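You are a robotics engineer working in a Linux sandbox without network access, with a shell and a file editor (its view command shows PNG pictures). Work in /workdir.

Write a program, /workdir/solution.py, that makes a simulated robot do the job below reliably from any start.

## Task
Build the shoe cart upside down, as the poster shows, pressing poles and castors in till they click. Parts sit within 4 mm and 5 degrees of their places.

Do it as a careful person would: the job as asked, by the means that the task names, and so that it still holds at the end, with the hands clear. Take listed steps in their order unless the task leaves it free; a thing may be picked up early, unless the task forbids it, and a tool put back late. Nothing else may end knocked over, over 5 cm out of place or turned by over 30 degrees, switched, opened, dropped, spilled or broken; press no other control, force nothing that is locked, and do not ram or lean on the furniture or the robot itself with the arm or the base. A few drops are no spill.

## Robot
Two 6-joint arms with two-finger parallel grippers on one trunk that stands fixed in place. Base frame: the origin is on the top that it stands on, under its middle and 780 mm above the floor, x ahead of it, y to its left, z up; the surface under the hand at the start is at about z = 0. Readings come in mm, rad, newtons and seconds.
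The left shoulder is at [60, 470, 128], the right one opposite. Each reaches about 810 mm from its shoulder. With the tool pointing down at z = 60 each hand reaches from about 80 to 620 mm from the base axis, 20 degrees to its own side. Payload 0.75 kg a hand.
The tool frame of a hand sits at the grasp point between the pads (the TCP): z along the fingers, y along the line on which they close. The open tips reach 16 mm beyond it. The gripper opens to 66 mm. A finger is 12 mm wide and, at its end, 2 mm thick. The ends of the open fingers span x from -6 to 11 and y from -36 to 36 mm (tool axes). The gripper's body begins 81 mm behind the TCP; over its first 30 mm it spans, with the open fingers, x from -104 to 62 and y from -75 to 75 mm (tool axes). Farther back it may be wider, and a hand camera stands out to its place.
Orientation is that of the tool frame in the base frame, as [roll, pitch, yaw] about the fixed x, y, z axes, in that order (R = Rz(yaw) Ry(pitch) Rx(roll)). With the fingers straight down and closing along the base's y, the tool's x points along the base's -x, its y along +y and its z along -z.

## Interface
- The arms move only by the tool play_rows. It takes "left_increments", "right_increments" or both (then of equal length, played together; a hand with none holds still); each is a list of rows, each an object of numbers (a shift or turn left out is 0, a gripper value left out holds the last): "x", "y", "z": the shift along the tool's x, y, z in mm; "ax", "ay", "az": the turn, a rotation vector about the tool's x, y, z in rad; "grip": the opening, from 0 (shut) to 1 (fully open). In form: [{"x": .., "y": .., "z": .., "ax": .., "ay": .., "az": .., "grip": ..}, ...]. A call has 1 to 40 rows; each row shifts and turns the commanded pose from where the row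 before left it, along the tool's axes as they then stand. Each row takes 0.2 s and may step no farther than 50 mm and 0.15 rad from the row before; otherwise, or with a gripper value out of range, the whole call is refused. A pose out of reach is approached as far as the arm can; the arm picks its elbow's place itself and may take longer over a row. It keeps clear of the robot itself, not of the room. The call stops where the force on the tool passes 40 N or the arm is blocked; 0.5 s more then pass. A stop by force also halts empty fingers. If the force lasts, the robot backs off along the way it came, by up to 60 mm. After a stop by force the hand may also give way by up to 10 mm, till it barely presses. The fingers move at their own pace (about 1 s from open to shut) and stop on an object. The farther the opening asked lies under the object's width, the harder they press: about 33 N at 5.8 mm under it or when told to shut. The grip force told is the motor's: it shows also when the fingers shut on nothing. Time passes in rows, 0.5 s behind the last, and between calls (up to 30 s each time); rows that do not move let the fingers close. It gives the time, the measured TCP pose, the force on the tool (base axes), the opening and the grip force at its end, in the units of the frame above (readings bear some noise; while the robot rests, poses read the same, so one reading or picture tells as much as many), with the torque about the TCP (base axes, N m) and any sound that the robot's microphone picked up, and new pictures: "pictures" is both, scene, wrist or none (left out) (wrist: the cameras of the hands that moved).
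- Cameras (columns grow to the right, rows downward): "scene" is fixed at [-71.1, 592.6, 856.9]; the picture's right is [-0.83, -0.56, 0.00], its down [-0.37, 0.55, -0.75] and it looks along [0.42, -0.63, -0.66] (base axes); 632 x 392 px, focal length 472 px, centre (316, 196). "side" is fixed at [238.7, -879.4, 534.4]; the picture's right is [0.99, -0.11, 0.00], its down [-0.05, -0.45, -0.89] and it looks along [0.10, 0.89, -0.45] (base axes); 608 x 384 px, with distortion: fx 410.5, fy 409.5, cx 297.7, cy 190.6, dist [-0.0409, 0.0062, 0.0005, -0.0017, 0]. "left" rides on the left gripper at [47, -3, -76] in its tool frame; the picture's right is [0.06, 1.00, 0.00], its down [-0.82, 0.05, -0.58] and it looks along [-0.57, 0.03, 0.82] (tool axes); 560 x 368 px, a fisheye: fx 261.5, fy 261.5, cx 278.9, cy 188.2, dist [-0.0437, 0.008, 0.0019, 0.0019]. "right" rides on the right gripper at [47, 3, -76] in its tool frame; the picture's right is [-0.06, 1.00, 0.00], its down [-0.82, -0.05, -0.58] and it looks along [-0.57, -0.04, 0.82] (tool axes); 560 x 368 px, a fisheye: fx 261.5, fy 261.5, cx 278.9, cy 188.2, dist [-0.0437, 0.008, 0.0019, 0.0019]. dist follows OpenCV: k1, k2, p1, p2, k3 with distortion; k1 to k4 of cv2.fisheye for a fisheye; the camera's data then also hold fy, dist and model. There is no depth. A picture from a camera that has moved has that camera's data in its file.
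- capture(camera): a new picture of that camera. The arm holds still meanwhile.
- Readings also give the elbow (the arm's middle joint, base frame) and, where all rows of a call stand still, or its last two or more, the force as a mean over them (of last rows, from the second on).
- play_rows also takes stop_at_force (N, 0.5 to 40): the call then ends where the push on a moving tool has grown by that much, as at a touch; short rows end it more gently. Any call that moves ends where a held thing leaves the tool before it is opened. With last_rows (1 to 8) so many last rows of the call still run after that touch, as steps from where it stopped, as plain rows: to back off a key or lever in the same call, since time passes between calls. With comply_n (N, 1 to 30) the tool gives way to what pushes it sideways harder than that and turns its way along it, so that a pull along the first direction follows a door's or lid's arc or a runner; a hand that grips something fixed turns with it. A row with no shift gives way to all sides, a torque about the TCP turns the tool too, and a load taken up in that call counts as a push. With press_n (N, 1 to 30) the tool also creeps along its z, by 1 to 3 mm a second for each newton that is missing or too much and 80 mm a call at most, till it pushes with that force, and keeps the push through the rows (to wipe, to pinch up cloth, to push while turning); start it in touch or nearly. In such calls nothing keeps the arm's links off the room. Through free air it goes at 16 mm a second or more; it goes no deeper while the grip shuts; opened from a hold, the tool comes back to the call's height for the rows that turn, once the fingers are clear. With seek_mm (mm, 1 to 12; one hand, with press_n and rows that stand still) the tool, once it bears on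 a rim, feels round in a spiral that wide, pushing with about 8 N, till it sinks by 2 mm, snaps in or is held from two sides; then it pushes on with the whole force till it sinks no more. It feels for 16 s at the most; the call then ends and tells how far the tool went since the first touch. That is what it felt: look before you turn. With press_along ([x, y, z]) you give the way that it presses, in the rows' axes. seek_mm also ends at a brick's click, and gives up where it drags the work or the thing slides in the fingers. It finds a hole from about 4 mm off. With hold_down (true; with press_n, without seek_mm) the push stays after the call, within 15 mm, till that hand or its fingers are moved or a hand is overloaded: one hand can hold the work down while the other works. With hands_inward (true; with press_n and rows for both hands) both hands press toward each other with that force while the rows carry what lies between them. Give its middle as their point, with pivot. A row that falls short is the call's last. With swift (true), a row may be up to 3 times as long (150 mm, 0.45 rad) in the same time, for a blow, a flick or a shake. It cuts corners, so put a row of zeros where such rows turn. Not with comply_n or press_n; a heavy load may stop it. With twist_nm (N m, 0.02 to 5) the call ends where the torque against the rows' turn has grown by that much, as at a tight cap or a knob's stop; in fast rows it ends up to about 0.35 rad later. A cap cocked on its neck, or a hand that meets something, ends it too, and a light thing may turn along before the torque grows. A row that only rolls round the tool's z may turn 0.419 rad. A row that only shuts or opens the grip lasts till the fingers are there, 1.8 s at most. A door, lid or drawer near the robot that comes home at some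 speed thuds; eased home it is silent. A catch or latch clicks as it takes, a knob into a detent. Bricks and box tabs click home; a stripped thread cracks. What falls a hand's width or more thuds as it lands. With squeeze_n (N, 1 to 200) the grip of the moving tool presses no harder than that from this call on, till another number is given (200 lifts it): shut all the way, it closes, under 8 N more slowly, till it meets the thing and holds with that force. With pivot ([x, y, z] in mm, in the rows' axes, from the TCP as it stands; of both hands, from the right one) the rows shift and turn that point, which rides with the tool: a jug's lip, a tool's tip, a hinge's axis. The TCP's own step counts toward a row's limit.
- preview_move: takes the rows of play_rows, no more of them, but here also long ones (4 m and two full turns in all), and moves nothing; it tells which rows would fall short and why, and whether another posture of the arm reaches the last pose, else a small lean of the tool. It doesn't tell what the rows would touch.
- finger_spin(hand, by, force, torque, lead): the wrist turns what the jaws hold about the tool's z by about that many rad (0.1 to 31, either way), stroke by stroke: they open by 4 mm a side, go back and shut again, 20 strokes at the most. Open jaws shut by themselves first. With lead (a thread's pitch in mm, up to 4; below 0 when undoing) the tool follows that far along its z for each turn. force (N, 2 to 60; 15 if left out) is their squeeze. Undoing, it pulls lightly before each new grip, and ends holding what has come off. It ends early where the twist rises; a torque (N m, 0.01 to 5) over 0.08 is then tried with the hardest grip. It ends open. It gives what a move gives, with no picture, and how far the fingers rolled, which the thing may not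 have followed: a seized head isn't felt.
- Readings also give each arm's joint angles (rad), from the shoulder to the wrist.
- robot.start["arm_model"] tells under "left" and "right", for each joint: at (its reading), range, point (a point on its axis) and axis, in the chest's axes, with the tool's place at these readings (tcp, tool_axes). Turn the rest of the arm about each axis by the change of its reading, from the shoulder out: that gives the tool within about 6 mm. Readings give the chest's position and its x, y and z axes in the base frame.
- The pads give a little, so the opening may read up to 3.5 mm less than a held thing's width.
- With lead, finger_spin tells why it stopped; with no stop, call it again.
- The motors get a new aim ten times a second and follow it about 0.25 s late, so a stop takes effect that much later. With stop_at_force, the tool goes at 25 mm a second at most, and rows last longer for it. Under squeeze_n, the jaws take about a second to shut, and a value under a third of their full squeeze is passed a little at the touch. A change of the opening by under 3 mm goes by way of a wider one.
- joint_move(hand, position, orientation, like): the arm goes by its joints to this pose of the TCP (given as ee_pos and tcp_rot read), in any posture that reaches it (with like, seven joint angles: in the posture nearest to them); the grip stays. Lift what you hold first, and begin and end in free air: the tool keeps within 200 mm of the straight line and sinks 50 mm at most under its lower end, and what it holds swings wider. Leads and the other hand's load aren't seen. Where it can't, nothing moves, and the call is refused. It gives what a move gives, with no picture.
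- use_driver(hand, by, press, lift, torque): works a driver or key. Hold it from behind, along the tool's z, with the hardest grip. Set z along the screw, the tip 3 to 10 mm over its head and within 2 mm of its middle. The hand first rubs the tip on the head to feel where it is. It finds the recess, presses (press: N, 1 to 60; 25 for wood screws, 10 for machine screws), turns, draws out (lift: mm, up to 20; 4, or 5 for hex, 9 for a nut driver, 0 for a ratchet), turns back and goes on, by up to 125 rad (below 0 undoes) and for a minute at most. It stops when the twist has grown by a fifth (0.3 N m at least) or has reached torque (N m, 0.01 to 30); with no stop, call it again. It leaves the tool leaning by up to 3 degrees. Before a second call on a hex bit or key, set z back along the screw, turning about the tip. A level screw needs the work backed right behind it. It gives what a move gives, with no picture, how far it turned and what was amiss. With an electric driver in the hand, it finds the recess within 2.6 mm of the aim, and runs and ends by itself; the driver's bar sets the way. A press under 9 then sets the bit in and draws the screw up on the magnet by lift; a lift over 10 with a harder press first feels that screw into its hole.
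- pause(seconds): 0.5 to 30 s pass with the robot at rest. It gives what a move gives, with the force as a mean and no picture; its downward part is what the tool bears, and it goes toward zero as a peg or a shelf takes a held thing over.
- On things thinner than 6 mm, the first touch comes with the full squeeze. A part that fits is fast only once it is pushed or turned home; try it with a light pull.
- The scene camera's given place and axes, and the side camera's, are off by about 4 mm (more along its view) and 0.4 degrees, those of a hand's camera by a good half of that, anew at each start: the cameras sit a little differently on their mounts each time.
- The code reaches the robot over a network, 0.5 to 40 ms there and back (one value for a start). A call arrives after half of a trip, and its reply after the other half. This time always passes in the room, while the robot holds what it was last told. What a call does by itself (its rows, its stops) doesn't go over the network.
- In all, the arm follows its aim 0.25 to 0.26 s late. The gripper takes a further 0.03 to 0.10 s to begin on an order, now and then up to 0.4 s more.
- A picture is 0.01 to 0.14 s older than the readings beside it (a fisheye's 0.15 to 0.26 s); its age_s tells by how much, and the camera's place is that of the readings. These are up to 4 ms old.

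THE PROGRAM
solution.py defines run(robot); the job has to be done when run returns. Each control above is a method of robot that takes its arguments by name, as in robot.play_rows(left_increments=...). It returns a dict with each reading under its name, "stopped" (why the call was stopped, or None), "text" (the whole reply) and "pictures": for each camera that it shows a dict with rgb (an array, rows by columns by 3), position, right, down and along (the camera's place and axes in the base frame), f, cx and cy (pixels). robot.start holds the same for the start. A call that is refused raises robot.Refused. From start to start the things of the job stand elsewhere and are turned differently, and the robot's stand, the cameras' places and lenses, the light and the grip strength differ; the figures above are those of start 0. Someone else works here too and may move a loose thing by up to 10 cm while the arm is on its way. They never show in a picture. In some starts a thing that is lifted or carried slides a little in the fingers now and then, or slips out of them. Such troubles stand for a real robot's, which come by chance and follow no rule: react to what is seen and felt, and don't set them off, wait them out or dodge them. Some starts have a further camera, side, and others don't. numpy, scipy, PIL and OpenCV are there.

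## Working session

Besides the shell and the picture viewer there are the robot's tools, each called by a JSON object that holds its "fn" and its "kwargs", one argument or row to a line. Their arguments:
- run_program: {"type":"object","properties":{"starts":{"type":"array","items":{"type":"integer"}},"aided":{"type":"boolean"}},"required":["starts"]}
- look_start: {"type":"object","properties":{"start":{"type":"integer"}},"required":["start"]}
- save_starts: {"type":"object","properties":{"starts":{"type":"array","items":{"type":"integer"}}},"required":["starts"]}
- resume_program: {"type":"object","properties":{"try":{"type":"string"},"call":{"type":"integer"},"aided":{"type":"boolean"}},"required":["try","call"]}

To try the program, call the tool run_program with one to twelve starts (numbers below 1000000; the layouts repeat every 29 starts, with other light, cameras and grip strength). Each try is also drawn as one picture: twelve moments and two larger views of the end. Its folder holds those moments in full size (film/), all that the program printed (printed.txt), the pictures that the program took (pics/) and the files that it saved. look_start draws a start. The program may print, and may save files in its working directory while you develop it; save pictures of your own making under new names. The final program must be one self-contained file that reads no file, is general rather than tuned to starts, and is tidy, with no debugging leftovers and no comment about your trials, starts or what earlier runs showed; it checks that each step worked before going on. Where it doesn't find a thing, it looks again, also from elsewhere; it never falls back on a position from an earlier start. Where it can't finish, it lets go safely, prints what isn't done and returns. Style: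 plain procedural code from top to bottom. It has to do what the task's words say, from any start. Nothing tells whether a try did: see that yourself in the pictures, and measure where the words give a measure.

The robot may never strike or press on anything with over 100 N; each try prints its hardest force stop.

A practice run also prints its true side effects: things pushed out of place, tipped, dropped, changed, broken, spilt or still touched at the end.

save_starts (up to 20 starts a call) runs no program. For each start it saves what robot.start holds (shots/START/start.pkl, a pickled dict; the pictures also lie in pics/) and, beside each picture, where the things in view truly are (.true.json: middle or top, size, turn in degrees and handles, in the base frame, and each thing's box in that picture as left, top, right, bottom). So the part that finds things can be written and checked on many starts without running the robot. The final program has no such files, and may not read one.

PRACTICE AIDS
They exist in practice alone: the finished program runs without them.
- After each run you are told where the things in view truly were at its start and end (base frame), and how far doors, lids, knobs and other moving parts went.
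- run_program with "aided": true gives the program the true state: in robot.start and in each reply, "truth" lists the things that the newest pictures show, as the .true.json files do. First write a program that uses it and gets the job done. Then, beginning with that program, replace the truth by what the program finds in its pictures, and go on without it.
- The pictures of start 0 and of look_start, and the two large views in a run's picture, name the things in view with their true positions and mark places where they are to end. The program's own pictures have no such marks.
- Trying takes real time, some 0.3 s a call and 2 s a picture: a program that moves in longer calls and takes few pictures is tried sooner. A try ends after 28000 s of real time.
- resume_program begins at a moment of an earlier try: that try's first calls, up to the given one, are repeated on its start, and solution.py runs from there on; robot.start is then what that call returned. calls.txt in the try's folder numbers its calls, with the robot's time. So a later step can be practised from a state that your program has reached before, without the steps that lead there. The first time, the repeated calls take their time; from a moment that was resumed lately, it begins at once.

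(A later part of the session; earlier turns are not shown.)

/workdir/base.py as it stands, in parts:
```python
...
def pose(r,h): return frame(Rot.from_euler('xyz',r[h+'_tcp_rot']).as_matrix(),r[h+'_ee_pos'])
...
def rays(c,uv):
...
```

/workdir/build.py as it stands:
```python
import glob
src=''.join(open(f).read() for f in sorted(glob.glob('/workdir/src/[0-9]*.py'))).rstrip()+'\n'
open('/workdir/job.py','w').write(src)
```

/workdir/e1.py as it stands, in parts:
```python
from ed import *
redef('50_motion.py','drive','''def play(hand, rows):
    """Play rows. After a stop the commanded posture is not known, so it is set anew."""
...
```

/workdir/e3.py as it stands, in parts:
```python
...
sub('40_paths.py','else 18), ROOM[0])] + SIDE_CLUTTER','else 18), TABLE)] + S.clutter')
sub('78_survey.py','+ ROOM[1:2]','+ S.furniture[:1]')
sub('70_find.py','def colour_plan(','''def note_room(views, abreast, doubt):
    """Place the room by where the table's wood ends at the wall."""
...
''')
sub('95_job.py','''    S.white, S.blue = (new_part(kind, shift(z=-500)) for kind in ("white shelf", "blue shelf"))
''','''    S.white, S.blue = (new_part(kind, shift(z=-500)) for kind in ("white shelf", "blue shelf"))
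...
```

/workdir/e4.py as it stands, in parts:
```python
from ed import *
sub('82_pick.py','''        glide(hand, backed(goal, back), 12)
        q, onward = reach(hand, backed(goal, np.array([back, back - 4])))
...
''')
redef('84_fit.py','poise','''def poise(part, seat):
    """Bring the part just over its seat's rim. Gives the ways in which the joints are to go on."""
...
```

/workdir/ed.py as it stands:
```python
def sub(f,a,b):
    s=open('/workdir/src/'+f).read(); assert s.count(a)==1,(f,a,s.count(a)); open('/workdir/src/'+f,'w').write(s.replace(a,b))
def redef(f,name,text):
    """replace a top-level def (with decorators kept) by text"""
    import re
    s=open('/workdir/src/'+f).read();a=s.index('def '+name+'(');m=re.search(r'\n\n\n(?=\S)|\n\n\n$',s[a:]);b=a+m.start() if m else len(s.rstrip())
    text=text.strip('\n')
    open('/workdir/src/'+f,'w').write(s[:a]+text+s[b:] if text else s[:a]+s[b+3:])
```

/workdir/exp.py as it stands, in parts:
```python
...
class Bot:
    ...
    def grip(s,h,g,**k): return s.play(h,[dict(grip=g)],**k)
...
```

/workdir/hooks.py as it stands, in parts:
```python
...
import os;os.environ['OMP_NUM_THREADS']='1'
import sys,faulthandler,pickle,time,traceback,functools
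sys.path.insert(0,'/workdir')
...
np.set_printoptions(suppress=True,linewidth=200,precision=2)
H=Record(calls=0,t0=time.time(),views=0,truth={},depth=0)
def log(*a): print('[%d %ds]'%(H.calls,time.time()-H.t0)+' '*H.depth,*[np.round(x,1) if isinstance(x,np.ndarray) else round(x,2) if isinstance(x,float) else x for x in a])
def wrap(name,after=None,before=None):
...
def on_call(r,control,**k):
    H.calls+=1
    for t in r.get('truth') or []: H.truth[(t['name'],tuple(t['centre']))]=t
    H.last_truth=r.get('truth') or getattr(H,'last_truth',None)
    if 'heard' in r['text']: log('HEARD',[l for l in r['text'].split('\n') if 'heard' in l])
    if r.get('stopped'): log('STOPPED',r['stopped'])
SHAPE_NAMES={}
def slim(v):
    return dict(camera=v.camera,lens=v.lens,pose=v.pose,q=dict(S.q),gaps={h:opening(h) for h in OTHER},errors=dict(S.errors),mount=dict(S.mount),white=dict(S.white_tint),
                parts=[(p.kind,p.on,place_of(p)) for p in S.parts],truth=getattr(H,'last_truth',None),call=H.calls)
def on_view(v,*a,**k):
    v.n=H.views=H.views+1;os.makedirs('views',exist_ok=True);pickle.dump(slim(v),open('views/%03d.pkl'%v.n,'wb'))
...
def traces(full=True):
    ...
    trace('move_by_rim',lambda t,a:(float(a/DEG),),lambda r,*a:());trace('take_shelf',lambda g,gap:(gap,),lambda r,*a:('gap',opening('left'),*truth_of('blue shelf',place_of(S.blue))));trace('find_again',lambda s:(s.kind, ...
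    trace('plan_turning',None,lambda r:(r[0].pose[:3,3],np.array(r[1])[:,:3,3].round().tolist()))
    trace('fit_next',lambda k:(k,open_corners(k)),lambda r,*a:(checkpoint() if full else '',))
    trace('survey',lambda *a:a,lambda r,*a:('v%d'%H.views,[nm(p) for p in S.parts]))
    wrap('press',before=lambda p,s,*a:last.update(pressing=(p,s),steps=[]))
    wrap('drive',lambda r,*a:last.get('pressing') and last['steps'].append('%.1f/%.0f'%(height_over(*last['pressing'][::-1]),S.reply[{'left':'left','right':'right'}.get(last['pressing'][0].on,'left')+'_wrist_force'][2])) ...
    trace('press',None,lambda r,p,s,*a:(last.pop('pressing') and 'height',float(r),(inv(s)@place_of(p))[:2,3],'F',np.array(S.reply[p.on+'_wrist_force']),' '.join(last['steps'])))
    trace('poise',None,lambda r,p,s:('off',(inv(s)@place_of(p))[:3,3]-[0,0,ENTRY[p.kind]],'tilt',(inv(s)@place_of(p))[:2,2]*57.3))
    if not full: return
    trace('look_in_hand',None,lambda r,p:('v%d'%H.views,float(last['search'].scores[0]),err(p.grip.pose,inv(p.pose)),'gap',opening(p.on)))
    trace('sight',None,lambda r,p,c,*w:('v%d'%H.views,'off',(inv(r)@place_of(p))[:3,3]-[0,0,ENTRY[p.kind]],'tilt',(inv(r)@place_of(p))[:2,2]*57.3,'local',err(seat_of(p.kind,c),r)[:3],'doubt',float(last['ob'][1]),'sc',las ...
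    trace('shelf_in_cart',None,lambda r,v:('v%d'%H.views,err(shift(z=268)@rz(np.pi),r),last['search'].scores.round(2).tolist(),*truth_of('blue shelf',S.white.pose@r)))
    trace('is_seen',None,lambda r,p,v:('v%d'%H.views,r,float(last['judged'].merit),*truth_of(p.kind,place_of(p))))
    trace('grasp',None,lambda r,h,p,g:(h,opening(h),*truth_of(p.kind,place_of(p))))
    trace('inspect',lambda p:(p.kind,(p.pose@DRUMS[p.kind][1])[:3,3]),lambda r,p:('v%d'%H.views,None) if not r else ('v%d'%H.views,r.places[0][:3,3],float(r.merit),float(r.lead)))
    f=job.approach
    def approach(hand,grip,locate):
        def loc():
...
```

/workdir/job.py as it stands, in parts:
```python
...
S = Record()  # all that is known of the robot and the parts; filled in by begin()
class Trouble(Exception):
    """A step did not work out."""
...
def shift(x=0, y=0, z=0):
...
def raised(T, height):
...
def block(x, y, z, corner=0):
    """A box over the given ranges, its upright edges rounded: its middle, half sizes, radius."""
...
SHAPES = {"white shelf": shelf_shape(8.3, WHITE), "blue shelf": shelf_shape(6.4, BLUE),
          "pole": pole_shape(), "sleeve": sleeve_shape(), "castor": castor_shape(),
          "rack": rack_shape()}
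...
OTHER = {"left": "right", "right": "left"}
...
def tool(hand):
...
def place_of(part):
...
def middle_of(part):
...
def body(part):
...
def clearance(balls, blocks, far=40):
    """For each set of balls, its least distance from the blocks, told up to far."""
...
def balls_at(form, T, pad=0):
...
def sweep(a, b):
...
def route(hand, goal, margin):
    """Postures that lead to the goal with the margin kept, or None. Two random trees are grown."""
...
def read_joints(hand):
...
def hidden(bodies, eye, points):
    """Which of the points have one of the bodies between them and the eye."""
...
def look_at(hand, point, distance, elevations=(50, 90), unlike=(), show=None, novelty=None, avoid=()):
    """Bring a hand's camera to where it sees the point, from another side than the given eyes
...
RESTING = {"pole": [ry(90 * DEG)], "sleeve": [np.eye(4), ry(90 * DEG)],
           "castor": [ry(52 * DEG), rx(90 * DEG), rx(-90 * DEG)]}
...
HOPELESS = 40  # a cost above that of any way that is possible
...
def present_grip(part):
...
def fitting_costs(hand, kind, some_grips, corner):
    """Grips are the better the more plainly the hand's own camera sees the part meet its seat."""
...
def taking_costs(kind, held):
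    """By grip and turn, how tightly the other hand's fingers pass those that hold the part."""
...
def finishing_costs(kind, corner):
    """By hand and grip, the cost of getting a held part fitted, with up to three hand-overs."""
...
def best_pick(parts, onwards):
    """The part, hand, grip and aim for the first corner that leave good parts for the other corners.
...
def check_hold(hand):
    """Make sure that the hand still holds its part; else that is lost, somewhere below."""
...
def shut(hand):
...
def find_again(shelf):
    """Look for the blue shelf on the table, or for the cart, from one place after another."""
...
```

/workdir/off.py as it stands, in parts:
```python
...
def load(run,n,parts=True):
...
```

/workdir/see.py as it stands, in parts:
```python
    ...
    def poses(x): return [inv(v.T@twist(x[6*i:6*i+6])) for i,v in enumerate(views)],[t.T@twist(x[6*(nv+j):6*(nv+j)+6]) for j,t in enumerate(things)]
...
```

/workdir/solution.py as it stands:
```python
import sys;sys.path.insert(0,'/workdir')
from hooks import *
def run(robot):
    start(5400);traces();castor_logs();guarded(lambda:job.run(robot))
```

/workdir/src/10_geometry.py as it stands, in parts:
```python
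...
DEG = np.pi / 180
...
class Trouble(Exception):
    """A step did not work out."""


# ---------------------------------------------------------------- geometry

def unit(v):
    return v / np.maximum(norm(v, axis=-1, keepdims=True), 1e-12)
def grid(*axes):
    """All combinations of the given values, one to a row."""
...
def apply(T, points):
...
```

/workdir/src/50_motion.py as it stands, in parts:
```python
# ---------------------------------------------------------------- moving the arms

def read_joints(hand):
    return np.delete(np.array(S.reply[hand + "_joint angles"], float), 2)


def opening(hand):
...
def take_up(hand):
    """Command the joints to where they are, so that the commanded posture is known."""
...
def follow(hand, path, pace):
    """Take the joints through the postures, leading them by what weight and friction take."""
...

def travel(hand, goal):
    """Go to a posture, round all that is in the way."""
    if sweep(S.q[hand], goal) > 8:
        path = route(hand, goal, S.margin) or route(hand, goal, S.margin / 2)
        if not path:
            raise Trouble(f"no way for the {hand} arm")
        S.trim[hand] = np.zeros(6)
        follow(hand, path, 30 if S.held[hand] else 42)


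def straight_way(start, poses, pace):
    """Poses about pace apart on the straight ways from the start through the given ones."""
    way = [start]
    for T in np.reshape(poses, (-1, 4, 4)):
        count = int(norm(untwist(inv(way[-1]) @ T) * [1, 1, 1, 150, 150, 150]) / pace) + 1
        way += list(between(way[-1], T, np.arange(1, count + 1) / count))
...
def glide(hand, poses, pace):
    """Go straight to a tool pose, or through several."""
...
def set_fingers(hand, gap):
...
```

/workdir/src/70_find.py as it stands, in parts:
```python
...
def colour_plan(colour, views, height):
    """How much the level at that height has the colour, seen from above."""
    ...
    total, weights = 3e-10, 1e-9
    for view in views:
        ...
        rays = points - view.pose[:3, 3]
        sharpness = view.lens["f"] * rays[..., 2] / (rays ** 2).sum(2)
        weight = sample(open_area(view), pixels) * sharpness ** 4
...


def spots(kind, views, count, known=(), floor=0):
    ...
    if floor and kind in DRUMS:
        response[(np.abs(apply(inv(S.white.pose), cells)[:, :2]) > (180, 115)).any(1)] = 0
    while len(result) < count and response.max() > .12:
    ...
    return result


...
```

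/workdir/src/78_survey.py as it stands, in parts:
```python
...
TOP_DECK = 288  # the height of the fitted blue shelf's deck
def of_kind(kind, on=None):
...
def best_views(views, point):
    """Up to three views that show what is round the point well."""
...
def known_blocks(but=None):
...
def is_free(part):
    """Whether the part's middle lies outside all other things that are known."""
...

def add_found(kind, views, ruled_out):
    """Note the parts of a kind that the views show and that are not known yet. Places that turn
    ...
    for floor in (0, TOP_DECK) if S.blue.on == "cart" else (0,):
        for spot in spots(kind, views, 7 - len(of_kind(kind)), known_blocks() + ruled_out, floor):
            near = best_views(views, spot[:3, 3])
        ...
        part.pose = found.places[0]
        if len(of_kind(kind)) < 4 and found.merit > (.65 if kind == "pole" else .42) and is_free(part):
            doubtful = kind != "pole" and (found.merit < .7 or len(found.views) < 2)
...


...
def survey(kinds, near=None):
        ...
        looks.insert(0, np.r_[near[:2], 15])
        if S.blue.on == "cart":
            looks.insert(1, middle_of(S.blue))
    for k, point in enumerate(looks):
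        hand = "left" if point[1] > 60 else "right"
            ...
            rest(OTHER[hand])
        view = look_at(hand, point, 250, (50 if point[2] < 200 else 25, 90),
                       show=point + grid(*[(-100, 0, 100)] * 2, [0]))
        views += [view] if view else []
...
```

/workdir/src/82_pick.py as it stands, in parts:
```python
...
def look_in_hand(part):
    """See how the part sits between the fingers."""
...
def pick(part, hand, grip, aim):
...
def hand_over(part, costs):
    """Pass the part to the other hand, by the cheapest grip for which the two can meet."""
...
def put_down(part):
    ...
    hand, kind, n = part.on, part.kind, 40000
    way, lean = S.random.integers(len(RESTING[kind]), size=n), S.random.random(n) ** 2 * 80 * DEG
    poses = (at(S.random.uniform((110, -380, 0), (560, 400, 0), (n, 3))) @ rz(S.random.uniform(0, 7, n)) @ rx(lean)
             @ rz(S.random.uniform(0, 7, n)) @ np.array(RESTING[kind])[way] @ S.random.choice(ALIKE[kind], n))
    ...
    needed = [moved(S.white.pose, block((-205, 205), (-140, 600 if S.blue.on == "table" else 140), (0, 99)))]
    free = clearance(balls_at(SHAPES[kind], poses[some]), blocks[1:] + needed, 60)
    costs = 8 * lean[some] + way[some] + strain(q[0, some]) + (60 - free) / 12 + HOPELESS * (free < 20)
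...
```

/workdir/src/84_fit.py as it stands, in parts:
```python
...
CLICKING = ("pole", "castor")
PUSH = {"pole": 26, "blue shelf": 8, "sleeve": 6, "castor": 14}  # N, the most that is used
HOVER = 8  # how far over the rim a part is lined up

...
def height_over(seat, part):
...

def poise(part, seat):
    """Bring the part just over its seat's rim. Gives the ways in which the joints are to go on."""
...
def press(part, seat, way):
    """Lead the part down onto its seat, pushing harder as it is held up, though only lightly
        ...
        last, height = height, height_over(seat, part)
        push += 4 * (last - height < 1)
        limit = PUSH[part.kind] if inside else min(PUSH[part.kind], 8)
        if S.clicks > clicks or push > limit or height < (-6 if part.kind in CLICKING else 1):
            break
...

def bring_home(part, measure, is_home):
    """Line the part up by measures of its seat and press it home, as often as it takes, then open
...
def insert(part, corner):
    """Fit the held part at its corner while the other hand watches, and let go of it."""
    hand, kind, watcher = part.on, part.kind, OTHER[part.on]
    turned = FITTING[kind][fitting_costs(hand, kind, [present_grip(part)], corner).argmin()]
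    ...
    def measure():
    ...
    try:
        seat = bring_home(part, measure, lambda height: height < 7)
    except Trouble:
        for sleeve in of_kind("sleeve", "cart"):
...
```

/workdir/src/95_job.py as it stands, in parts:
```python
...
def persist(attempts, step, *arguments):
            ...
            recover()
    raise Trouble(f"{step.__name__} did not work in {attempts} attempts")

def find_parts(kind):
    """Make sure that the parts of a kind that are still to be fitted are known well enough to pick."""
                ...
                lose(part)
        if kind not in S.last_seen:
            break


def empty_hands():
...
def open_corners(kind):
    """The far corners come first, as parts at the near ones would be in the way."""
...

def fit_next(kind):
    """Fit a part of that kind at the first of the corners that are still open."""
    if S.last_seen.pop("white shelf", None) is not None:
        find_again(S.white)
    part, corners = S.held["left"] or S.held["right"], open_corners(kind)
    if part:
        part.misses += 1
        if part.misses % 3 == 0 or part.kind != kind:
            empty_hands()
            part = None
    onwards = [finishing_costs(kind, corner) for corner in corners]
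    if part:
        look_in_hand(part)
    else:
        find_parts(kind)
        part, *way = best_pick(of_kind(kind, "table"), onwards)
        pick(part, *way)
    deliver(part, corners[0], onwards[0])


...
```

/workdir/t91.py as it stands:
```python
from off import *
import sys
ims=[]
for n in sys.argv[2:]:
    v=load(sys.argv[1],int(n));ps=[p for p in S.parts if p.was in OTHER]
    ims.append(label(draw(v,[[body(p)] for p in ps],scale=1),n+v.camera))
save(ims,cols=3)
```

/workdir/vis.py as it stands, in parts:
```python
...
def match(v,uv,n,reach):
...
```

View /workdir/v/a.png

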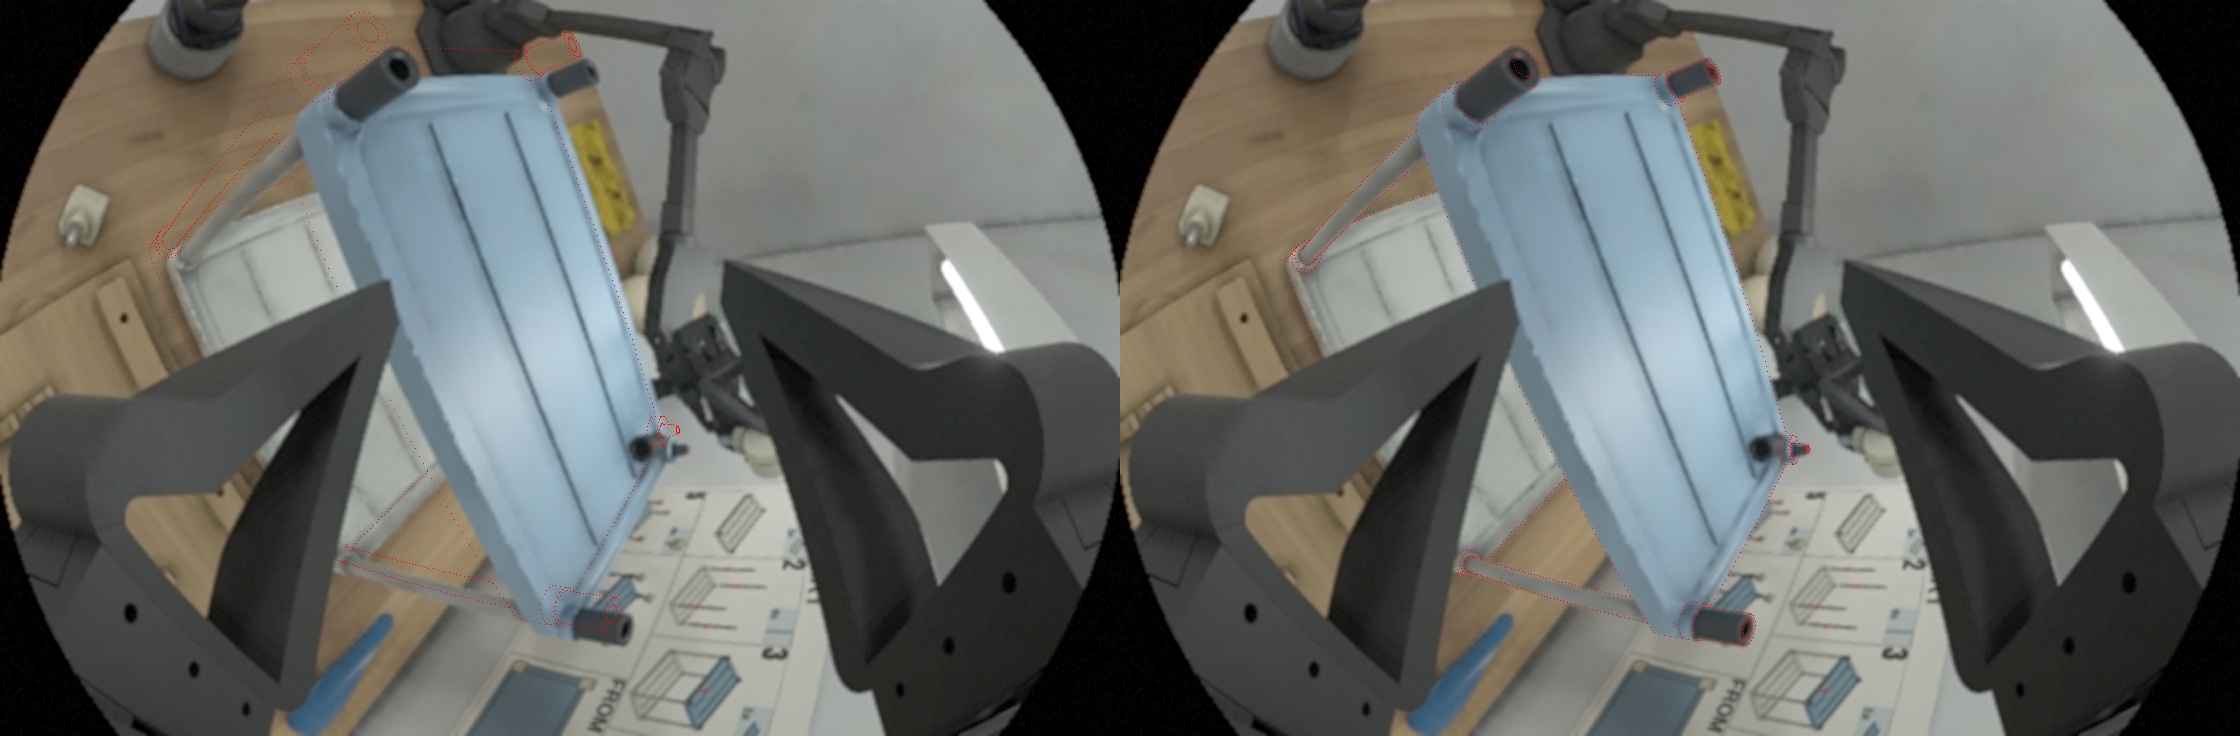

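```bash
cd /workdir; grep -n -B3 -A3 STOPPED runs/033_start37/out.txt | cut -c1-200; cat runs/033_start37/printed.txt | tail -20 | cut -c1-300; cat > t96.py <<'E'
from off import *
for n in range(228,275):
    d=pickle.load(open('runs/033_start37/views/%03d.pkl'%n,'rb'))
    if abs(d['call']-904)<6 or abs(d['call']-1027)<6:
        v=load('033_start37',n);print(n,d['call'],v.camera,tool('left')[:3,3],tool('right')[:3,3],S.q['left'],S.q['right'])
E
python t96.py
```

```text
359-trying again: no part is found that can be picked up
360-[902 2504s] > fit_next sleeve [0]
361-[902 2505s]  > survey ['sleeve'] None
362:[904 2511s]   STOPPED stopped in row 8 (right hand): the force on the tool passed its limit at 40 N (the readings are from after the stop); the commanded pose is now the measured one
363-looking from elsewhere: the right arm stopped: stopped in row 8 (right hand): the force on the tool passed its limit at 40 N (the readings are from after the stop); the commanded pose is now the m
364-[923 2544s]   > inspect sleeve [ 440.2 -436.    56.7]
365-[935 2573s]   < inspect v243 None
--
378-[1014 2771s]   > inspect sleeve [113.4 534.5  34. ]
379-[1020 2782s]   < inspect v271 None
380-[1023 2790s]   > inspect sleeve [633.3 380.7  34.2]
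381:[1027 2806s]    STOPPED stopped in row 7 (left hand): the force on the tool passed its limit at 40 N (the readings are from after the stop); the commanded pose is now the measured one
382-looking from elsewhere: the left arm stopped: stopped in row 7 (left hand): the force on the tool passed its limit at 40 N (the readings are from after the stop); the commanded pose is now the mea
383-[1031 2828s]   < inspect v274 None
384-[1034 2835s]  < survey v275 ['white shelf@[410.   9.  20.]', 'blue shelf@[410.   9. 288.]', 'pole@[573. -98. 165.]', 'pole@[248. 116. 165.]', 'pole@[241. -87. 166.]', 'pole@[580. 105. 165.]', 'rac
--
458-[1469 4012s]   locate v413 0.47 0.46 [-0.6 -1.7 30.6  0.3  0.3 -0.1]
459-[1470 4014s]   arrived [ -2.8  -1.7 -15.8   1.8   0.6  -0.9]
460-[1471 4017s]   closed in [ -2.8  -2.8 -16.    2.3   0.8  -0.9]
461:[1472 4028s]    STOPPED stopped in row 1 (right hand): the force on the tool passed its limit at 44 N (the readings are from after the stop); the commanded pose is now the measured one
462-[1475 4032s]    shut right 0.0
463-[1477 4034s]   ! grasp the right hand did not get hold of the sleeve
464-[1477 4034s]  ! pick the right hand did not get hold of the sleeve
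233 901 left [547.3  225.22 129.35] [ 244.45 -702.33   93.04] [0.45 0.32 1.59 0.12 0.67 1.88] [-0.98  0.15  1.91  0.08  1.49 -0.06]
234 908 right [275.08 488.77 329.99] [ 226.38 -155.31  130.35] [-0.09 -0.55  1.75 -0.    1.75  0.01] [0.68 0.01 2.15 0.93 1.15 1.81]
272 1023 left [344.18 500.63 206.61] [ 274.9  -485.01  330.79] [-0.62  0.36  1.98  1.04  2.19 -0.4 ] [-0.1  -0.56  1.75  0.    1.75  0.  ]
273 1026 left [631.81 462.21 149.1 ] [ 274.9  -485.01  330.79] [-0.08  0.54  1.12  0.3   1.18 -0.87] [-0.1  -0.56  1.75  0.    1.75  0.  ]
274 1031 left [653.97 346.93  89.93] [ 274.51 -484.97  331.22] [ 0.44  0.7   1.17 -0.88  1.03 -2.21] [-0.1  -0.56  1.75  0.    1.75  0.  ]
```

```bash
cd /workdir; python t83.py '03[23]' pole | grep -A1 "snap" | grep height | sed -E 's/.*F \[[^]]*\] //' | awk '{print $(NF-1)}' | tr '\n' ' '; echo; grep -h "< survey" runs/033_start{42,62}/out.txt | sed -E "s/'(castor|sleeve|white shelf|blue shelf)@[^']*',?//g" | cut -c1-220; grep -h -B1 "> survey \['pole" runs/033_start{42,62}/out.txt | cut -c1-150; python t91.py 032_start41 66 67 68 69 70 88
```

```text
[75 244s] < survey v26 [  'pole@[ 338. -278.   29.]', 'pole@[ 338. -318.   29.]', 'pole@[ 335. -398.   29.]', 'pole@[ 337. -358.   32.]', 'rack@[ 341. -338.   29.]',        ]
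[100 299s] < survey v32 [  'pole@[ 338. -278.   29.]', 'pole@[ 338. -318.   29.]', 'pole@[ 335. -398.   29.]', 'pole@[ 337. -358.   32.]', 'rack@[ 341. -338.   29.]',        ]
[137 388s] < survey v42 [  'pole@[ 338. -278.   29.]', 'pole@[ 338. -318.   29.]', 'pole@[ 335. -398.   29.]', 'pole@[ 337. -358.   32.]', 'rack@[ 341. -338.   29.]',        ]
[285 938s]  < survey v75 [  'pole@[ 338. -278.   29.]', 'pole@[ 335. -398.   29.]', 'pole@[ 337. -358.   32.]', 'rack@[ 341. -338.   29.]',         'pole@[ 368. -378.    9.]']
[442 1460s]  < survey v110 [  'pole@[ 338. -278.   29.]', 'pole@[ 337. -358.   32.]', 'rack@[ 341. -338.   29.]',         'pole@[ 368. -378.    9.]', 'pole@[ 315. -349.    9.]']
[575 1822s]  < survey v138 [  'pole@[508. -88. 162.]', 'rack@[ 341. -338.   29.]',         'pole@[ 368. -378.    9.]', 'pole@[501. 114. 162.]', 'pole@[ 220. -508.   -0.]']
[586 1852s]  < survey v141 [  'pole@[508. -88. 162.]', 'rack@[ 341. -338.   29.]',         'pole@[501. 114. 162.]', 'pole@[ 220. -508.   -0.]', 'pole@[ 357. -122.   27.]']
[627 1988s]  < survey v152 [  'pole@[508. -88. 162.]', 'rack@[ 341. -338.   29.]',         'pole@[501. 114. 162.]', 'pole@[ 220. -508.   -0.]', 'pole@[ 218. -467.   28.]']
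[88 217s] < survey v30 [  'pole@[ 382. -289.   29.]', 'pole@[ 377. -168.   28.]', 'pole@[ 380. -249.   30.]', 'pole@[ 380. -208.   28.]', 'rack@[ 383. -230.   28.]',        ]
[374 1031s]  < survey v91 [  'pole@[ 382. -289.   29.]', 'pole@[ 380. -249.   30.]', 'pole@[ 380. -208.   28.]', 'rack@[ 383. -230.   28.]',         'pole@[ 398. -222.    3.]']
[580 1681s]  < survey v138 [  'pole@[536.  13. 161.]', 'pole@[206. 220. 162.]', 'pole@[538. 216. 161.]', 'rack@[ 383. -230.   28.]',        ]
[633 1882s]  < survey v154 [  'pole@[536.  13. 161.]', 'pole@[206. 220. 162.]', 'pole@[538. 216. 161.]', 'rack@[ 383. -230.   28.]',        ]
[685 2095s]  < survey v170 [  'pole@[536.  13. 161.]', 'pole@[206. 220. 162.]', 'pole@[538. 216. 161.]', 'rack@[ 383. -230.   28.]',        ]
[737 2284s]  < survey v186 [  'pole@[536.  13. 161.]', 'pole@[206. 220. 162.]', 'pole@[538. 216. 161.]', 'rack@[ 383. -230.   28.]',        ]
[790 2473s]  < survey v202 [  'pole@[536.  13. 161.]', 'pole@[206. 220. 162.]', 'pole@[538. 216. 161.]', 'rack@[ 383. -230.   28.]',        ]
[843 2651s]  < survey v218 [  'pole@[536.  13. 161.]', 'pole@[206. 220. 162.]', 'pole@[538. 216. 161.]', 'rack@[ 383. -230.   28.]',        ]
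[896 2829s]  < survey v234 [  'pole@[536.  13. 161.]', 'pole@[206. 220. 162.]', 'pole@[538. 216. 161.]', 'rack@[ 383. -230.   28.]',        ]
[948 3025s]  < survey v250 [  'pole@[536.  13. 161.]', 'pole@[206. 220. 162.]', 'pole@[538. 216. 161.]', 'rack@[ 383. -230.   28.]',        ]
[281 922s]  < put_down [ 410.5 -521.7   57.1] [-0.9  0.3 -0.3]
[281 922s]  > survey ['pole'] [ 410.5 -521.7   57.1]
--
[438 1442s]  < put_down [ 226.5 -471.7   55.3] [-0.9 -0.1 -0.4]
[438 1442s]  > survey ['pole'] [ 226.5 -471.7   55.3]
--
[571 1814s] > fit_next pole [2, 3]
[571 1814s]  > survey ['pole'] [ 337.4 -358.1   31.6]
--
[580 1836s] > fit_next pole [2, 3]
[580 1836s]  > survey ['pole'] [ 367.6 -378.5    8.8]
--
[592 1869s] > fit_next pole [2, 3]
[592 1869s]  > survey ['pole'] [ 356.5 -121.9   27.2]
--
[358 979s]  < put_down [   3.6 -186.2   21.9] [ 0.9 -0.5  0.1]
[358 979s]  > survey ['pole'] [   3.6 -186.2   21.9]
--
[524 1434s] > fit_next pole [3]
[524 1434s]  > survey ['pole'] [ 397.9 -222.5    3.2]
--
[581 1690s] > fit_next pole [3]
[581 1690s]  > survey ['pole'] None
--
[634 1890s] > fit_next pole [3]
[634 1890s]  > survey ['pole'] None
--
[686 2103s] > fit_next pole [3]
[686 2103s]  > survey ['pole'] None
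--
[738 2290s] > fit_next pole [3]
[738 2290s]  > survey ['pole'] None
--
[791 2479s] > fit_next pole [3]
[791 2480s]  > survey ['pole'] None
--
[844 2655s] > fit_next pole [3]
[844 2655s]  > survey ['pole'] None
--
[897 2836s] > fit_next pole [3]
[897 2836s]  > survey ['pole'] None
```

View /workdir/v/a.png

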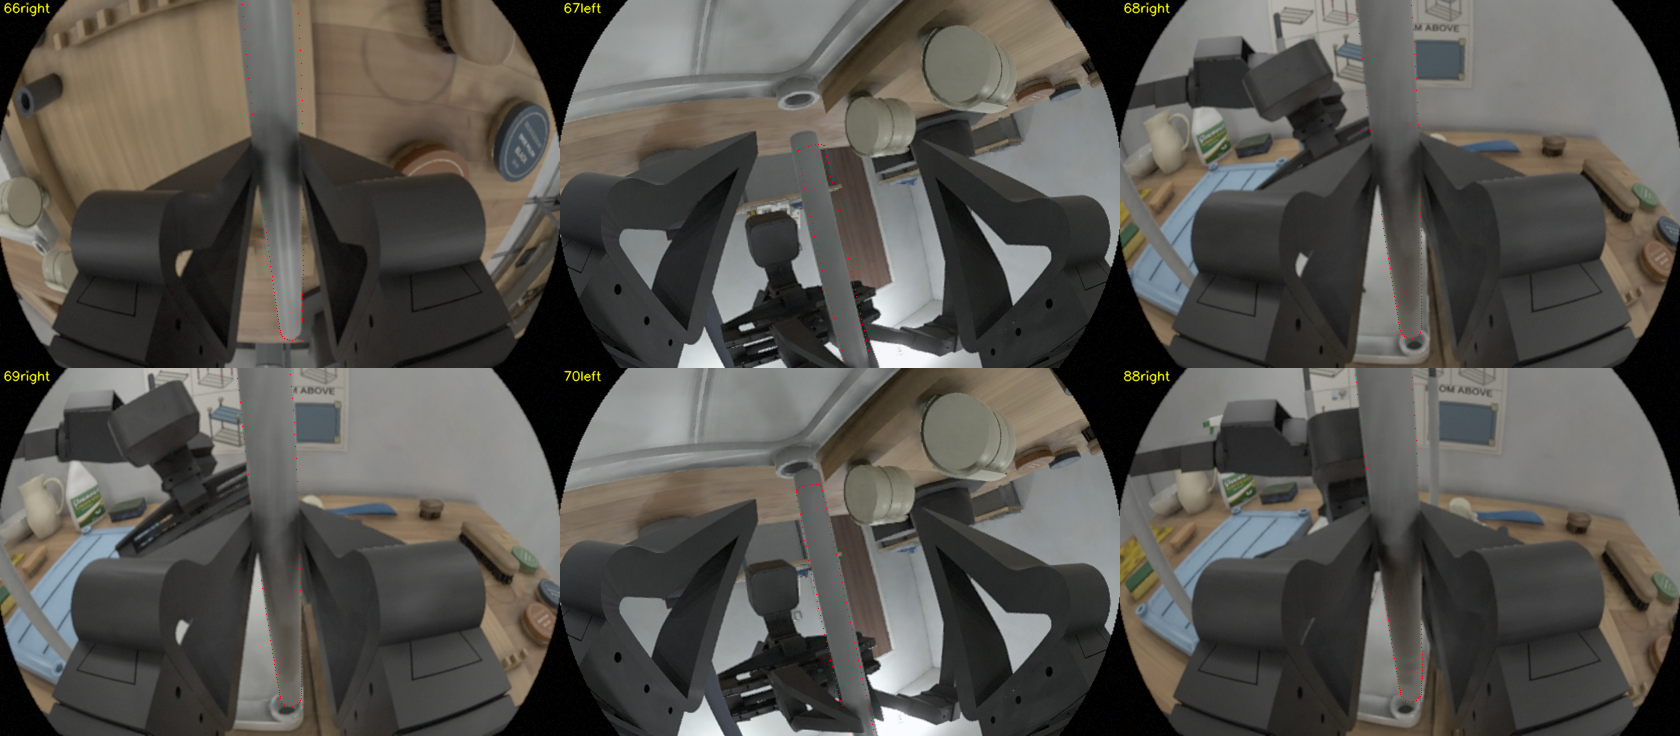

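```bash
cd /workdir; python - <<'E'
import re,glob
for f in sorted(glob.glob('runs/03[23]_start*/out.txt')):
    on=False
    for l in open(f):
        if '> insert' in l: on='pole' in l
        if '< poise' in l: snap=False
        if 'snap' in l: snap=True
        if on and '< press' in l and 'start42' not in f:
            s=re.findall(r'(-?[\d.]+)/(-?\d+)',l)
            if max(int(b) for a,b in s)>14 : print(f[14:16],'SNAP' if snap else 'no  ',' '.join(a+'/'+b for a,b in s)[:200])
E
```

```text
36 no   29.6/8 29.6/8 29.9/13 29.9/17 29.0/0
41 no   25.1/6 24.5/8 24.1/12 23.7/16 24.0/1
50 no   32.6/7 33.0/12 32.3/16 32.6/1
50 no   22.4/1 21.6/2 20.8/11 20.8/14 19.9/18 20.4/23 19.6/25 15.5/26 9.7/25 5.0/27 3.7/26 1.0/25 -1.6/26 -3.0/26 -3.7/26 -4.7/1
51 no   27.2/6 27.5/7 27.2/10 27.2/15 27.7/1
62 no   23.2/2 19.8/2 18.4/6 18.2/8 17.8/13 17.9/16 17.3/20 17.3/22 16.2/24 15.5/26 10.4/26 6.2/26 5.2/26 3.4/25 -1.9/25 -7.8/23 -7.8/-1
62 no   23.2/0 19.3/2 11.9/1 9.1/5 9.3/8 8.5/12 8.8/16 9.0/20 7.7/24 7.6/24 3.8/24 2.9/23 -2.7/23 -5.5/25 -7.8/26 -7.8/-2
```

```bash
cd /workdir; cp -r src src_bak5; cat > e9.py <<'E'
from ed import *
redef('50_motion.py','travel','''
def travel(hand, goal):
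    """Go to a posture, round all that is in the way. Where the arm ends off it, the robot has not
    taken the rows as they were given, so the command is set anew."""
    for again in (False, True):
        if sweep(S.q[hand], goal) < (ASTRAY if again else 8):
            return
        if again:
            take_up(hand)
        path = route(hand, goal, S.margin) or route(hand, goal, S.margin / 2)
        if not path:
            raise Trouble(f"no way for the {hand} arm")
        S.trim[hand] = np.zeros(6)
        follow(hand, path, 30 if S.held[hand] else 42)
''')
sub('50_motion.py','''moving the arms

''','''moving the arms

ASTRAY = 12  # an arm that ends farther from its goal is not just held back by friction


''')
sub('84_fit.py','PUSH = {"pole": 26,','PUSH = {"pole": 14,')
sub('84_fit.py','''HOVER = 8''','''LOWEST = {"pole": -16, "blue shelf": 1, "sleeve": 1, "castor": -7}  # how far it is led, over its seat
HOVER = 8''')
sub('84_fit.py','push += 4 * (last - height < 1)','push += 4 * (last - height < 1 or push > 8)')
sub('84_fit.py','height < (-6 if part.kind in CLICKING else 1)','height < LOWEST[part.kind]')
redef('84_fit.py','bring_home','''
def line_up(part, measure, aside):
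    """Poise the part over its seat, or so far aside of it, by repeated measures. Gives the seat and
    the joints' ways. The first measure tells the height best, as part and rim still show apart."""
    heights = []
    for k in range(4):
        seat = measure()
        heights.append(seat[2, 3])
        seat[2, 3] = np.clip(seat[2, 3], heights[0] - 3, heights[0] + 3)
        off = off_middle(seat, part)
        way = poise(part, seat @ shift(*aside))
        if k and off < 4.5:
            break
    if off_middle(seat, part) > 8:
        take_up(part.on)
        raise Trouble(f"the {part.kind} cannot be lined up")
    return seat, way


def seat_part(part, seat, way, is_home):
    """Press the part home and open the fingers; gives whether it has stayed there. A castor that
    is in its sleeve but not fast is taken anew, which frees it of strain, and pressed again."""
    hand = part.on
    for _ in range(3):
        try:
            height = press(part, seat, way)
        except Trouble as trouble:
            print(trouble)
            height = height_over(seat, part)
        home = is_home(height)
        if not (home or (part.kind == "castor" and -3 < height < 5)):
            return False
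        set_fingers(hand, part.grip.width + SPARE)
        if part.kind not in CLICKING or is_home(height):
            return True
        shut(hand)
    return False


def bring_home(part, measure, is_home):
    """Line the part up and press it home, as often as it takes. Gives the seat."""
    hand, entry = part.on, ENTRY[part.kind]
    for aside in ((0, 0), (0, 0), (1.2, 0), (-.8, 1), (-.8, -1), (0, 0)):
        seat, way = line_up(part, measure, aside)
        if seat_part(part, seat @ shift(*aside), way, is_home):
            return seat
        check_hold(hand)
        if part.kind == "castor":  # it may yet click as it is lifted, and then take the sleeve along
            glide(hand, raised(tool(hand), 7), 6)
            if is_home(0) and seat_part(part, seat, way, is_home):
                return seat
        glide(hand, raised(tool(hand), entry + HOVER + 6 - height_over(seat, part)), 6)
    raise Trouble(f"the {part.kind} does not go home")
''')
sub('84_fit.py','''def poise(part, seat):''','''def off_middle(seat, part):
    return norm((inv(seat) @ place_of(part))[:2, 3])


def poise(part, seat):''')
sub('84_fit.py','''    try:
        seat = bring_home(part, measure, lambda height: height < 7)''','''    def is_home(height):
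        return S.clicks > clicks if kind in CLICKING else height < 7

    try:
        seat = bring_home(part, measure, is_home)''')
sub('84_fit.py','hand, kind, watcher = part.on, part.kind, OTHER[part.on]','hand, kind, watcher, clicks = part.on, part.kind, OTHER[part.on], S.clicks')
E
python e9.py; python -c "import build,job"
```

```text
(no output)
```

```bash
cd /workdir; python - <<'E'
import pickle,glob
for r in sorted(glob.glob('runs/03[12]_start*')):
    fs=sorted(glob.glob(r+'/views/*.pkl'))[-40:];seen=set()
    for f in fs[::3]:
        for t in pickle.load(open(f,'rb'))['truth'] or []:
            if t['name']=='castor' and 335<t['centre'][2]<348: seen.add((round(t['centre'][0],-2),round(t['centre'][1],-2),t['centre'][2],t['tilt']))
    print(r,sorted(seen))
E
grep -B12 -A8 "heard: pop" runs/032_start41/out.txt | cut -c1-190 | head -60
```

```text
runs/031_start12 []
runs/031_start18 []
runs/031_start24 []
runs/031_start25 []
runs/031_start26 []
runs/031_start3 []
runs/031_start5 []
runs/031_start7 []
runs/032_start30 [(200.0, 100.0, 343.0, 0), (600.0, -100.0, 343.0, 0), (600.0, 100.0, 343.0, 0)]
runs/032_start32 [(200.0, 100.0, 343.0, 0), (600.0, -100.0, 343.0, 0)]
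runs/032_start33 []
runs/032_start34 [(200.0, 200.0, 343.0, 0), (600.0, -0.0, 343.0, 0), (600.0, 100.0, 343.0, 0)]
runs/032_start36 [(200.0, 100.0, 343.0, 0), (600.0, -100.0, 343.0, 0), (600.0, 100.0, 343.0, 0)]
runs/032_start39 [(200.0, 100.0, 343.0, 0), (500.0, -100.0, 343.0, 0), (500.0, 100.0, 343.0, 0)]
runs/032_start41 [(200.0, 100.0, 345.0, 2), (600.0, 100.0, 345.0, 2)]
runs/032_start46 [(200.0, 200.0, 345.0, 0), (300.0, 100.0, 339.0, 54), (500.0, -0.0, 343.0, 0), (500.0, 100.0, 343.0, 0)]
[698 2068s]   < grasp left 34.2 | true [209.0, 63.0, 490.0] y51 t115 mine [204.8  61.  489.4]
[703 2076s]   < look_in_hand v162 0.54 [ 0.4  0.6  1.7 -0.9  1.9  1. ] gap 34.2
[703 2076s]  > insert castor left 0 w35 [ 2. -1. 46.] z[ 0.8 -0.   0.5]
[711 2109s]   < sight v164 off [-1.2 -6.4 24.9] tilt [0.2 0.2] local [ 3.2  2.5 -2.9] doubt 0.48 sc [0.51, 0.58] | true [555.0, 106.0, 382.0] y178 t2 mine [553.9 112.5 380.7]
[713 2116s]   < poise off [-0.6 -0.8  6.2] tilt [ 0.2 -0. ]
[716 2120s]   < sight v166 off [ 0.4 -0.8  3.9] tilt [ 0.3 -0. ] local [ 2.6  2.3 -1.7] doubt 0.1 sc [0.55, 0.54] | true [556.0, 111.0, 361.0] y178 t1 mine [555.  117.  360.6]
[717 2123s]   < poise off [ 0.8 -0.9  7.8] tilt [0.2 0.2]
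[718 2125s]       step push 0 gap 34.2 F [ 2.1 -0.4  2.1] | true [555.0, 111.0, 354.0] y178 t2 mine [554.1 116.5 352.8] | true [556.0, 122.0, 319.0] y-64 t178
[719 2127s]       step push 0 gap 34.2 F [ 0.5 -0.5  1.2] | true [556.0, 111.0, 345.0] y178 t1 mine [555.4 116.1 344.3] | true [556.0, 122.0, 319.0] y-64 t178
[720 2129s]       step push 0 gap 34.2 F [-0.2 -0.8  3.4] | true [556.0, 111.0, 345.0] y178 t1 mine [554.6 116.6 344.9] | true [556.0, 122.0, 319.0] y-64 t178
[721 2133s]    HEARD ['heard: snap']
[721 2133s]       step push 4 gap 34.2 F [ 2.9 -1.4 12.1] | true [556.0, 112.0, 344.0] y178 t2 mine [555.  117.2 343.1] | true [556.0, 122.0, 319.0] y-64 t178
[722 2137s]    HEARD ['heard: pop']
[722 2137s]   < press height 1.23 [ 0.5 -0.3] F [-4.8  1.7 -1.6] 11.0/2 2.5/1 3.0/3 1.2/12 1.3/-2
[724 2139s]   rss 366
[724 2139s]  < insert white [386.4  12.3   4.4] 0.08 | true [389.0, 11.0, 21.0] y-1 t2 mine [386.5  13.   21.4]
[724 2139s] CHECKPOINT state_724.pkl
[724 2139s] < fit_next None
[724 2139s] > fit_next castor [1, 2, 3]
[724 2142s]  > pick castor@[ 603. -147.   32.] tilt 45 right w35 [ 0.  0. 47.] z[ 1.   0.  -0.2] cost 0.0 wider 0.0
[730 2155s]   locate v167 0.63 0.63 [ 4.6 -3.2 60.4  0.8  2.2 -0.6]
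--
[821 2373s]   < poise off [-0.1 -0.6  7.3] tilt [-0.3  0.1]
[824 2379s]   < sight v189 off [-2.7 -4.5  9.4] tilt [0.1 1.1] local [ 4.1 -0.7 -1.5] doubt 0.53 sc [0.5, 0.6] | true [216.0, 114.0, 367.0] y150 t2 mine [215.4 113.  366.8]
[826 2385s]   < poise off [ 0.4 -1.3  6.7] tilt [-0.1 -0.1]
[829 2389s]   < sight v191 off [ 0.1 -0.4  8.2] tilt [-0.3 -0.4] local [ 4.3 -0.9 -2.1] doubt 0.43 sc [0.53, 0.6] | true [218.0, 117.0, 365.0] y150 t2 mine [218.3 116.2 364.7]
[830 2393s]   < poise off [ 0.5 -0.2  8. ] tilt [-0.  -0.1]
[831 2395s]       step push 0 gap 34.2 F [ 3.6 -2.6  3.2] | true [219.0, 117.0, 355.0] y150 t2 mine [218.6 116.4 354.6] | true [224.0, 125.0, 319.0] y8 t2
[832 2397s]       step push 0 gap 34.2 F [ 3.4 -3.1  2.4] | true [219.0, 117.0, 351.0] y150 t2 mine [218.7 116.3 350.9] | true [224.0, 125.0, 319.0] y8 t2
[833 2400s]       step push 0 gap 34.2 F [ 3.2 -1.8  2.5] | true [219.0, 116.0, 347.0] y150 t2 mine [218.7 115.2 346.2] | true [224.0, 125.0, 319.0] y8 t2
[834 2403s]       step push 0 gap 34.2 F [ 3.8 -2.5  3.9] | true [218.0, 116.0, 345.0] y150 t2 mine [218.  115.4 344.6] | true [224.0, 125.0, 319.0] y8 t2
[835 2406s]       step push 0 gap 34.2 F [ 3.5 -1.7  5.3] | true [218.0, 116.0, 345.0] y150 t2 mine [217.7 115.6 344. ] | true [224.0, 125.0, 319.0] y8 t2
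[836 2409s]    HEARD ['heard: snap']
[836 2409s]       step push 4 gap 34.2 F [ 3.5 -1.2  6.3] | true [217.0, 115.0, 344.0] y150 t2 mine [217.5 114.9 343.1] | true [223.0, 125.0, 319.0] y8 t2
[837 2411s]    HEARD ['heard: pop']
[837 2411s]   < press height 1.4 [-0.5 -1.4] F [-1.8  1.4  0.2] 13.0/3 9.4/2 4.6/2 3.0/4 2.4/5 1.4/6 1.5/0
[839 2414s]   rss 366
[839 2414s]  < insert white [387.1  11.9   4.4] -0.13 | true [389.0, 11.0, 21.0] y-1 t2 mine [387.1  12.6  21.4]
[839 2414s] CHECKPOINT state_839.pkl
[839 2414s] < fit_next None
[839 2414s] > fit_next castor [3]
[839 2415s]  > pick castor@[ 208. -155.   52.] tilt 2 right w35 [ 1.  0. 48.] z[ 0.6  0.  -0.8] cost 0.0 wider 0.0
[845 2431s]   locate v192 0.65 0.61 [ 1.7 -2.8 52.8  0.3 -2.5  0.6]
```

```bash
cd /workdir; cat > e9.py <<'E'
from ed import *
# top deck
sub('70_find.py','sharpness = view.lens["f"] * rays[..., 2] / (rays ** 2).sum(2)','sharpness = view.lens["f"] * rays[..., 2].clip(None, 0) / (rays ** 2).sum(2)')
sub('70_find.py','> (180, 115)).any(1)] = 0','> (170, 105)).any(1)] = 0')
sub('78_survey.py','''        if S.blue.on == "cart":
            looks.insert(1, middle_of(S.blue))
''','''    if S.blue.on == "cart":
        looks[1:1] = apply(S.white.pose, grid((100, -100), (-65, 65), [TOP_DECK + 10]))
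''')
sub('78_survey.py','''        view = look_at(hand, point, 250, (50 if point[2] < 200 else 25, 90),
                       show=point + grid(*[(-100, 0, 100)] * 2, [0]))''','''        distance, lowest = (250, 50) if point[2] < TOP_DECK else (170, 35)
        view = look_at(hand, point, distance, (lowest, 90), show=point + .4 * distance * grid(*[(-1, 0, 1)] * 2, [0]))''')
sub('78_survey.py','''def add_found(''','''def is_double(part, views):
    """Whether all the views show a known part of the same kind just where they show this one."""
    twins, points = [body(p) for p in of_kind(part.kind)], balls_at(*body(part))[:, :3]
    return all(hidden(twins, view.pose[:3, 3], 2 * points - view.pose[:3, 3]).mean() > .5
               for view in best_views(views, middle_of(part)))


def add_found(''')
sub('78_survey.py','''        if len(of_kind(kind)) < 4 and found.merit > (.65 if kind == "pole" else .42) and is_free(part):''','''        likely = found.merit > .65 and not is_double(part, views) if kind == "pole" else found.merit > .42
        if len(of_kind(kind)) < 4 and likely and is_free(part):''')
sub('78_survey.py','known_blocks() + ruled_out, floor','known_blocks() + S.furniture + ruled_out, floor')
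# put_down
sub('82_pick.py','''    way, lean = S.random.integers(len(RESTING[kind]), size=n), S.random.random(n) ** 2 * 80 * DEG
''','''    way = S.random.integers(len(RESTING[kind]), size=n)
    lean = S.random.random(n) ** 2 * (8 if kind == "pole" else 80) * DEG
''')
sub('82_pick.py','''    free = clearance(balls_at(SHAPES[kind], poses[some]), blocks[1:] + needed, 60)''','''    needed += S.clutter + [block((-999, 50), (-999, 999), (0, 99))]
    free = clearance(balls_at(SHAPES[kind], poses[some]), blocks[1:] + needed, 60)''')
# regrip
redef('84_fit.py','deliver','''
def deliver(part, corner, onward, new_grip):
    """Hand the part over, once at least for a new grip, till a hand can fit it; then fit it."""
    for k in range(5):
        held = present_grip(part)
        passing = taking_costs(part.kind, held) + onward[OTHER[part.on]][:, None]
        fitting = fitting_costs(part.on, part.kind, [held], corner).min()
        if fitting + HOPELESS * (new_grip and k == 0) < passing.min():
            return insert(part, corner)
        hand_over(part, passing + (part.misses - 1) * S.random.random(passing.shape))
    raise Trouble(f"found no grip to fit the {part.kind} with")
''')
redef('95_job.py','fit_next','''
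def fit_next(kind):
    """Fit a part of that kind at the first of the corners that are still open. One that keeps
    failing is handed over for a new grip, and at last laid down to be picked up anew."""
    if S.last_seen.pop("white shelf", None) is not None:
        find_again(S.white)
    held, corners = S.held["left"] or S.held["right"], open_corners(kind)
    onwards = [finishing_costs(kind, corner) for corner in corners]
    if held:
        held.misses += 1
        if held.misses % 5 and held.kind == kind:
            look_in_hand(held)
            return deliver(held, corners[0], onwards[0], held.misses % 5 == 3)
    empty_hands()
    find_parts(kind)
    part, *way = best_pick(of_kind(kind, "table"), onwards)
    pick(part, *way)
    deliver(part, corners[0], onwards[0], False)
''')
sub('95_job.py','''        if kind not in S.last_seen:
            break
''','''        if kind not in S.last_seen and of_kind(kind, "table"):
            return
    if not of_kind(kind, "table"):
        raise Stuck(f"no {kind} is found")
''')
sub('10_geometry.py','''    """A step did not work out."""
''','''    """A step did not work out."""


class Stuck(Exception):
    """There is no use in trying again."""
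''')
sub('95_job.py','raise Trouble(f"{step.__name__} did','raise Stuck(f"{step.__name__} did')
sub('95_job.py','''    except Trouble as trouble:
        print("giving up:", trouble)''','''    except Stuck as reason:
        print("giving up:", reason)''')
sub('95_job.py','''        except Trouble as trouble:
            print(trouble)
    print("not''','''        except Stuck as reason:
            print(reason)
    print("not''')
E
python e9.py; python - <<'E'
import re
s=open('/workdir/hooks.py').read()
s=s.replace("""    if r.get('stopped'): log('STOPPED',r['stopped'])
""","""    if r.get('stopped'): log('STOPPED',r['stopped'])
    for l in r['text'].split('\\n'):
        key=re.sub(r'[-\\d., \\[\\]]+','',l)[:60];H.lines[key]=H.lines.get(key,0)+1
        if H.lines[key]<=(1 if re.match(r'\\w+( \\w+)?: [-\\d\\[]',l) or 'png' in l else 4) and 'heard' not in l: log('TEXT',l[:400])
""").replace("depth=0)","depth=0,lines={})").replace("import sys,faul","import re,sys,faul")
s=s.replace("""    if not full: return
""","""    wrap('take_up',before=lambda h:log('TAKE_UP',h,(read_joints(h)-S.command.get(h,0))*100,read_joints(h).round(2).tolist()))
    wrap('travel',lambda r,h,g:sweep(S.q[h],g)>7 and log('RESIDUAL',h,float(sweep(S.q[h],g))))
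    if not full: return
""")
open('/workdir/hooks.py','w').write(s)
E
python -c "import build,job"; bash dryall.sh blind 13 8
```

```text
== 13: 2 hand-overs; RSS 219; miss 0.9 0.7 0.7 0.7 1.6 1.4 0.9 0.5 5.1 0.7 1.1 1.1 1.2 0.8 5.2 1.1 5.7 1. 0.5 
      1    LET GO sleeve [ 548. -330.    2.]
      1    LET GO castor [ 549. -282.   21.]
== 8: 1 hand-overs; RSS 200; miss 1.4 1.3 0.8 0.8 1.1 1.4 0.5 1.  5.9 0.5 0.7 5.1 0.9 0.2 0.8 0.9 5. 0.6 0.6 
      1    LET GO sleeve [ 116. -267.    2.]
```

```bash
cd /workdir; sed -i 's/start(5400)/start(2900)/' solution.py; cat solution.py
```

```text
import sys;sys.path.insert(0,'/workdir')
from hooks import *
def run(robot):
    start(2900);traces();castor_logs();guarded(lambda:job.run(robot))
```

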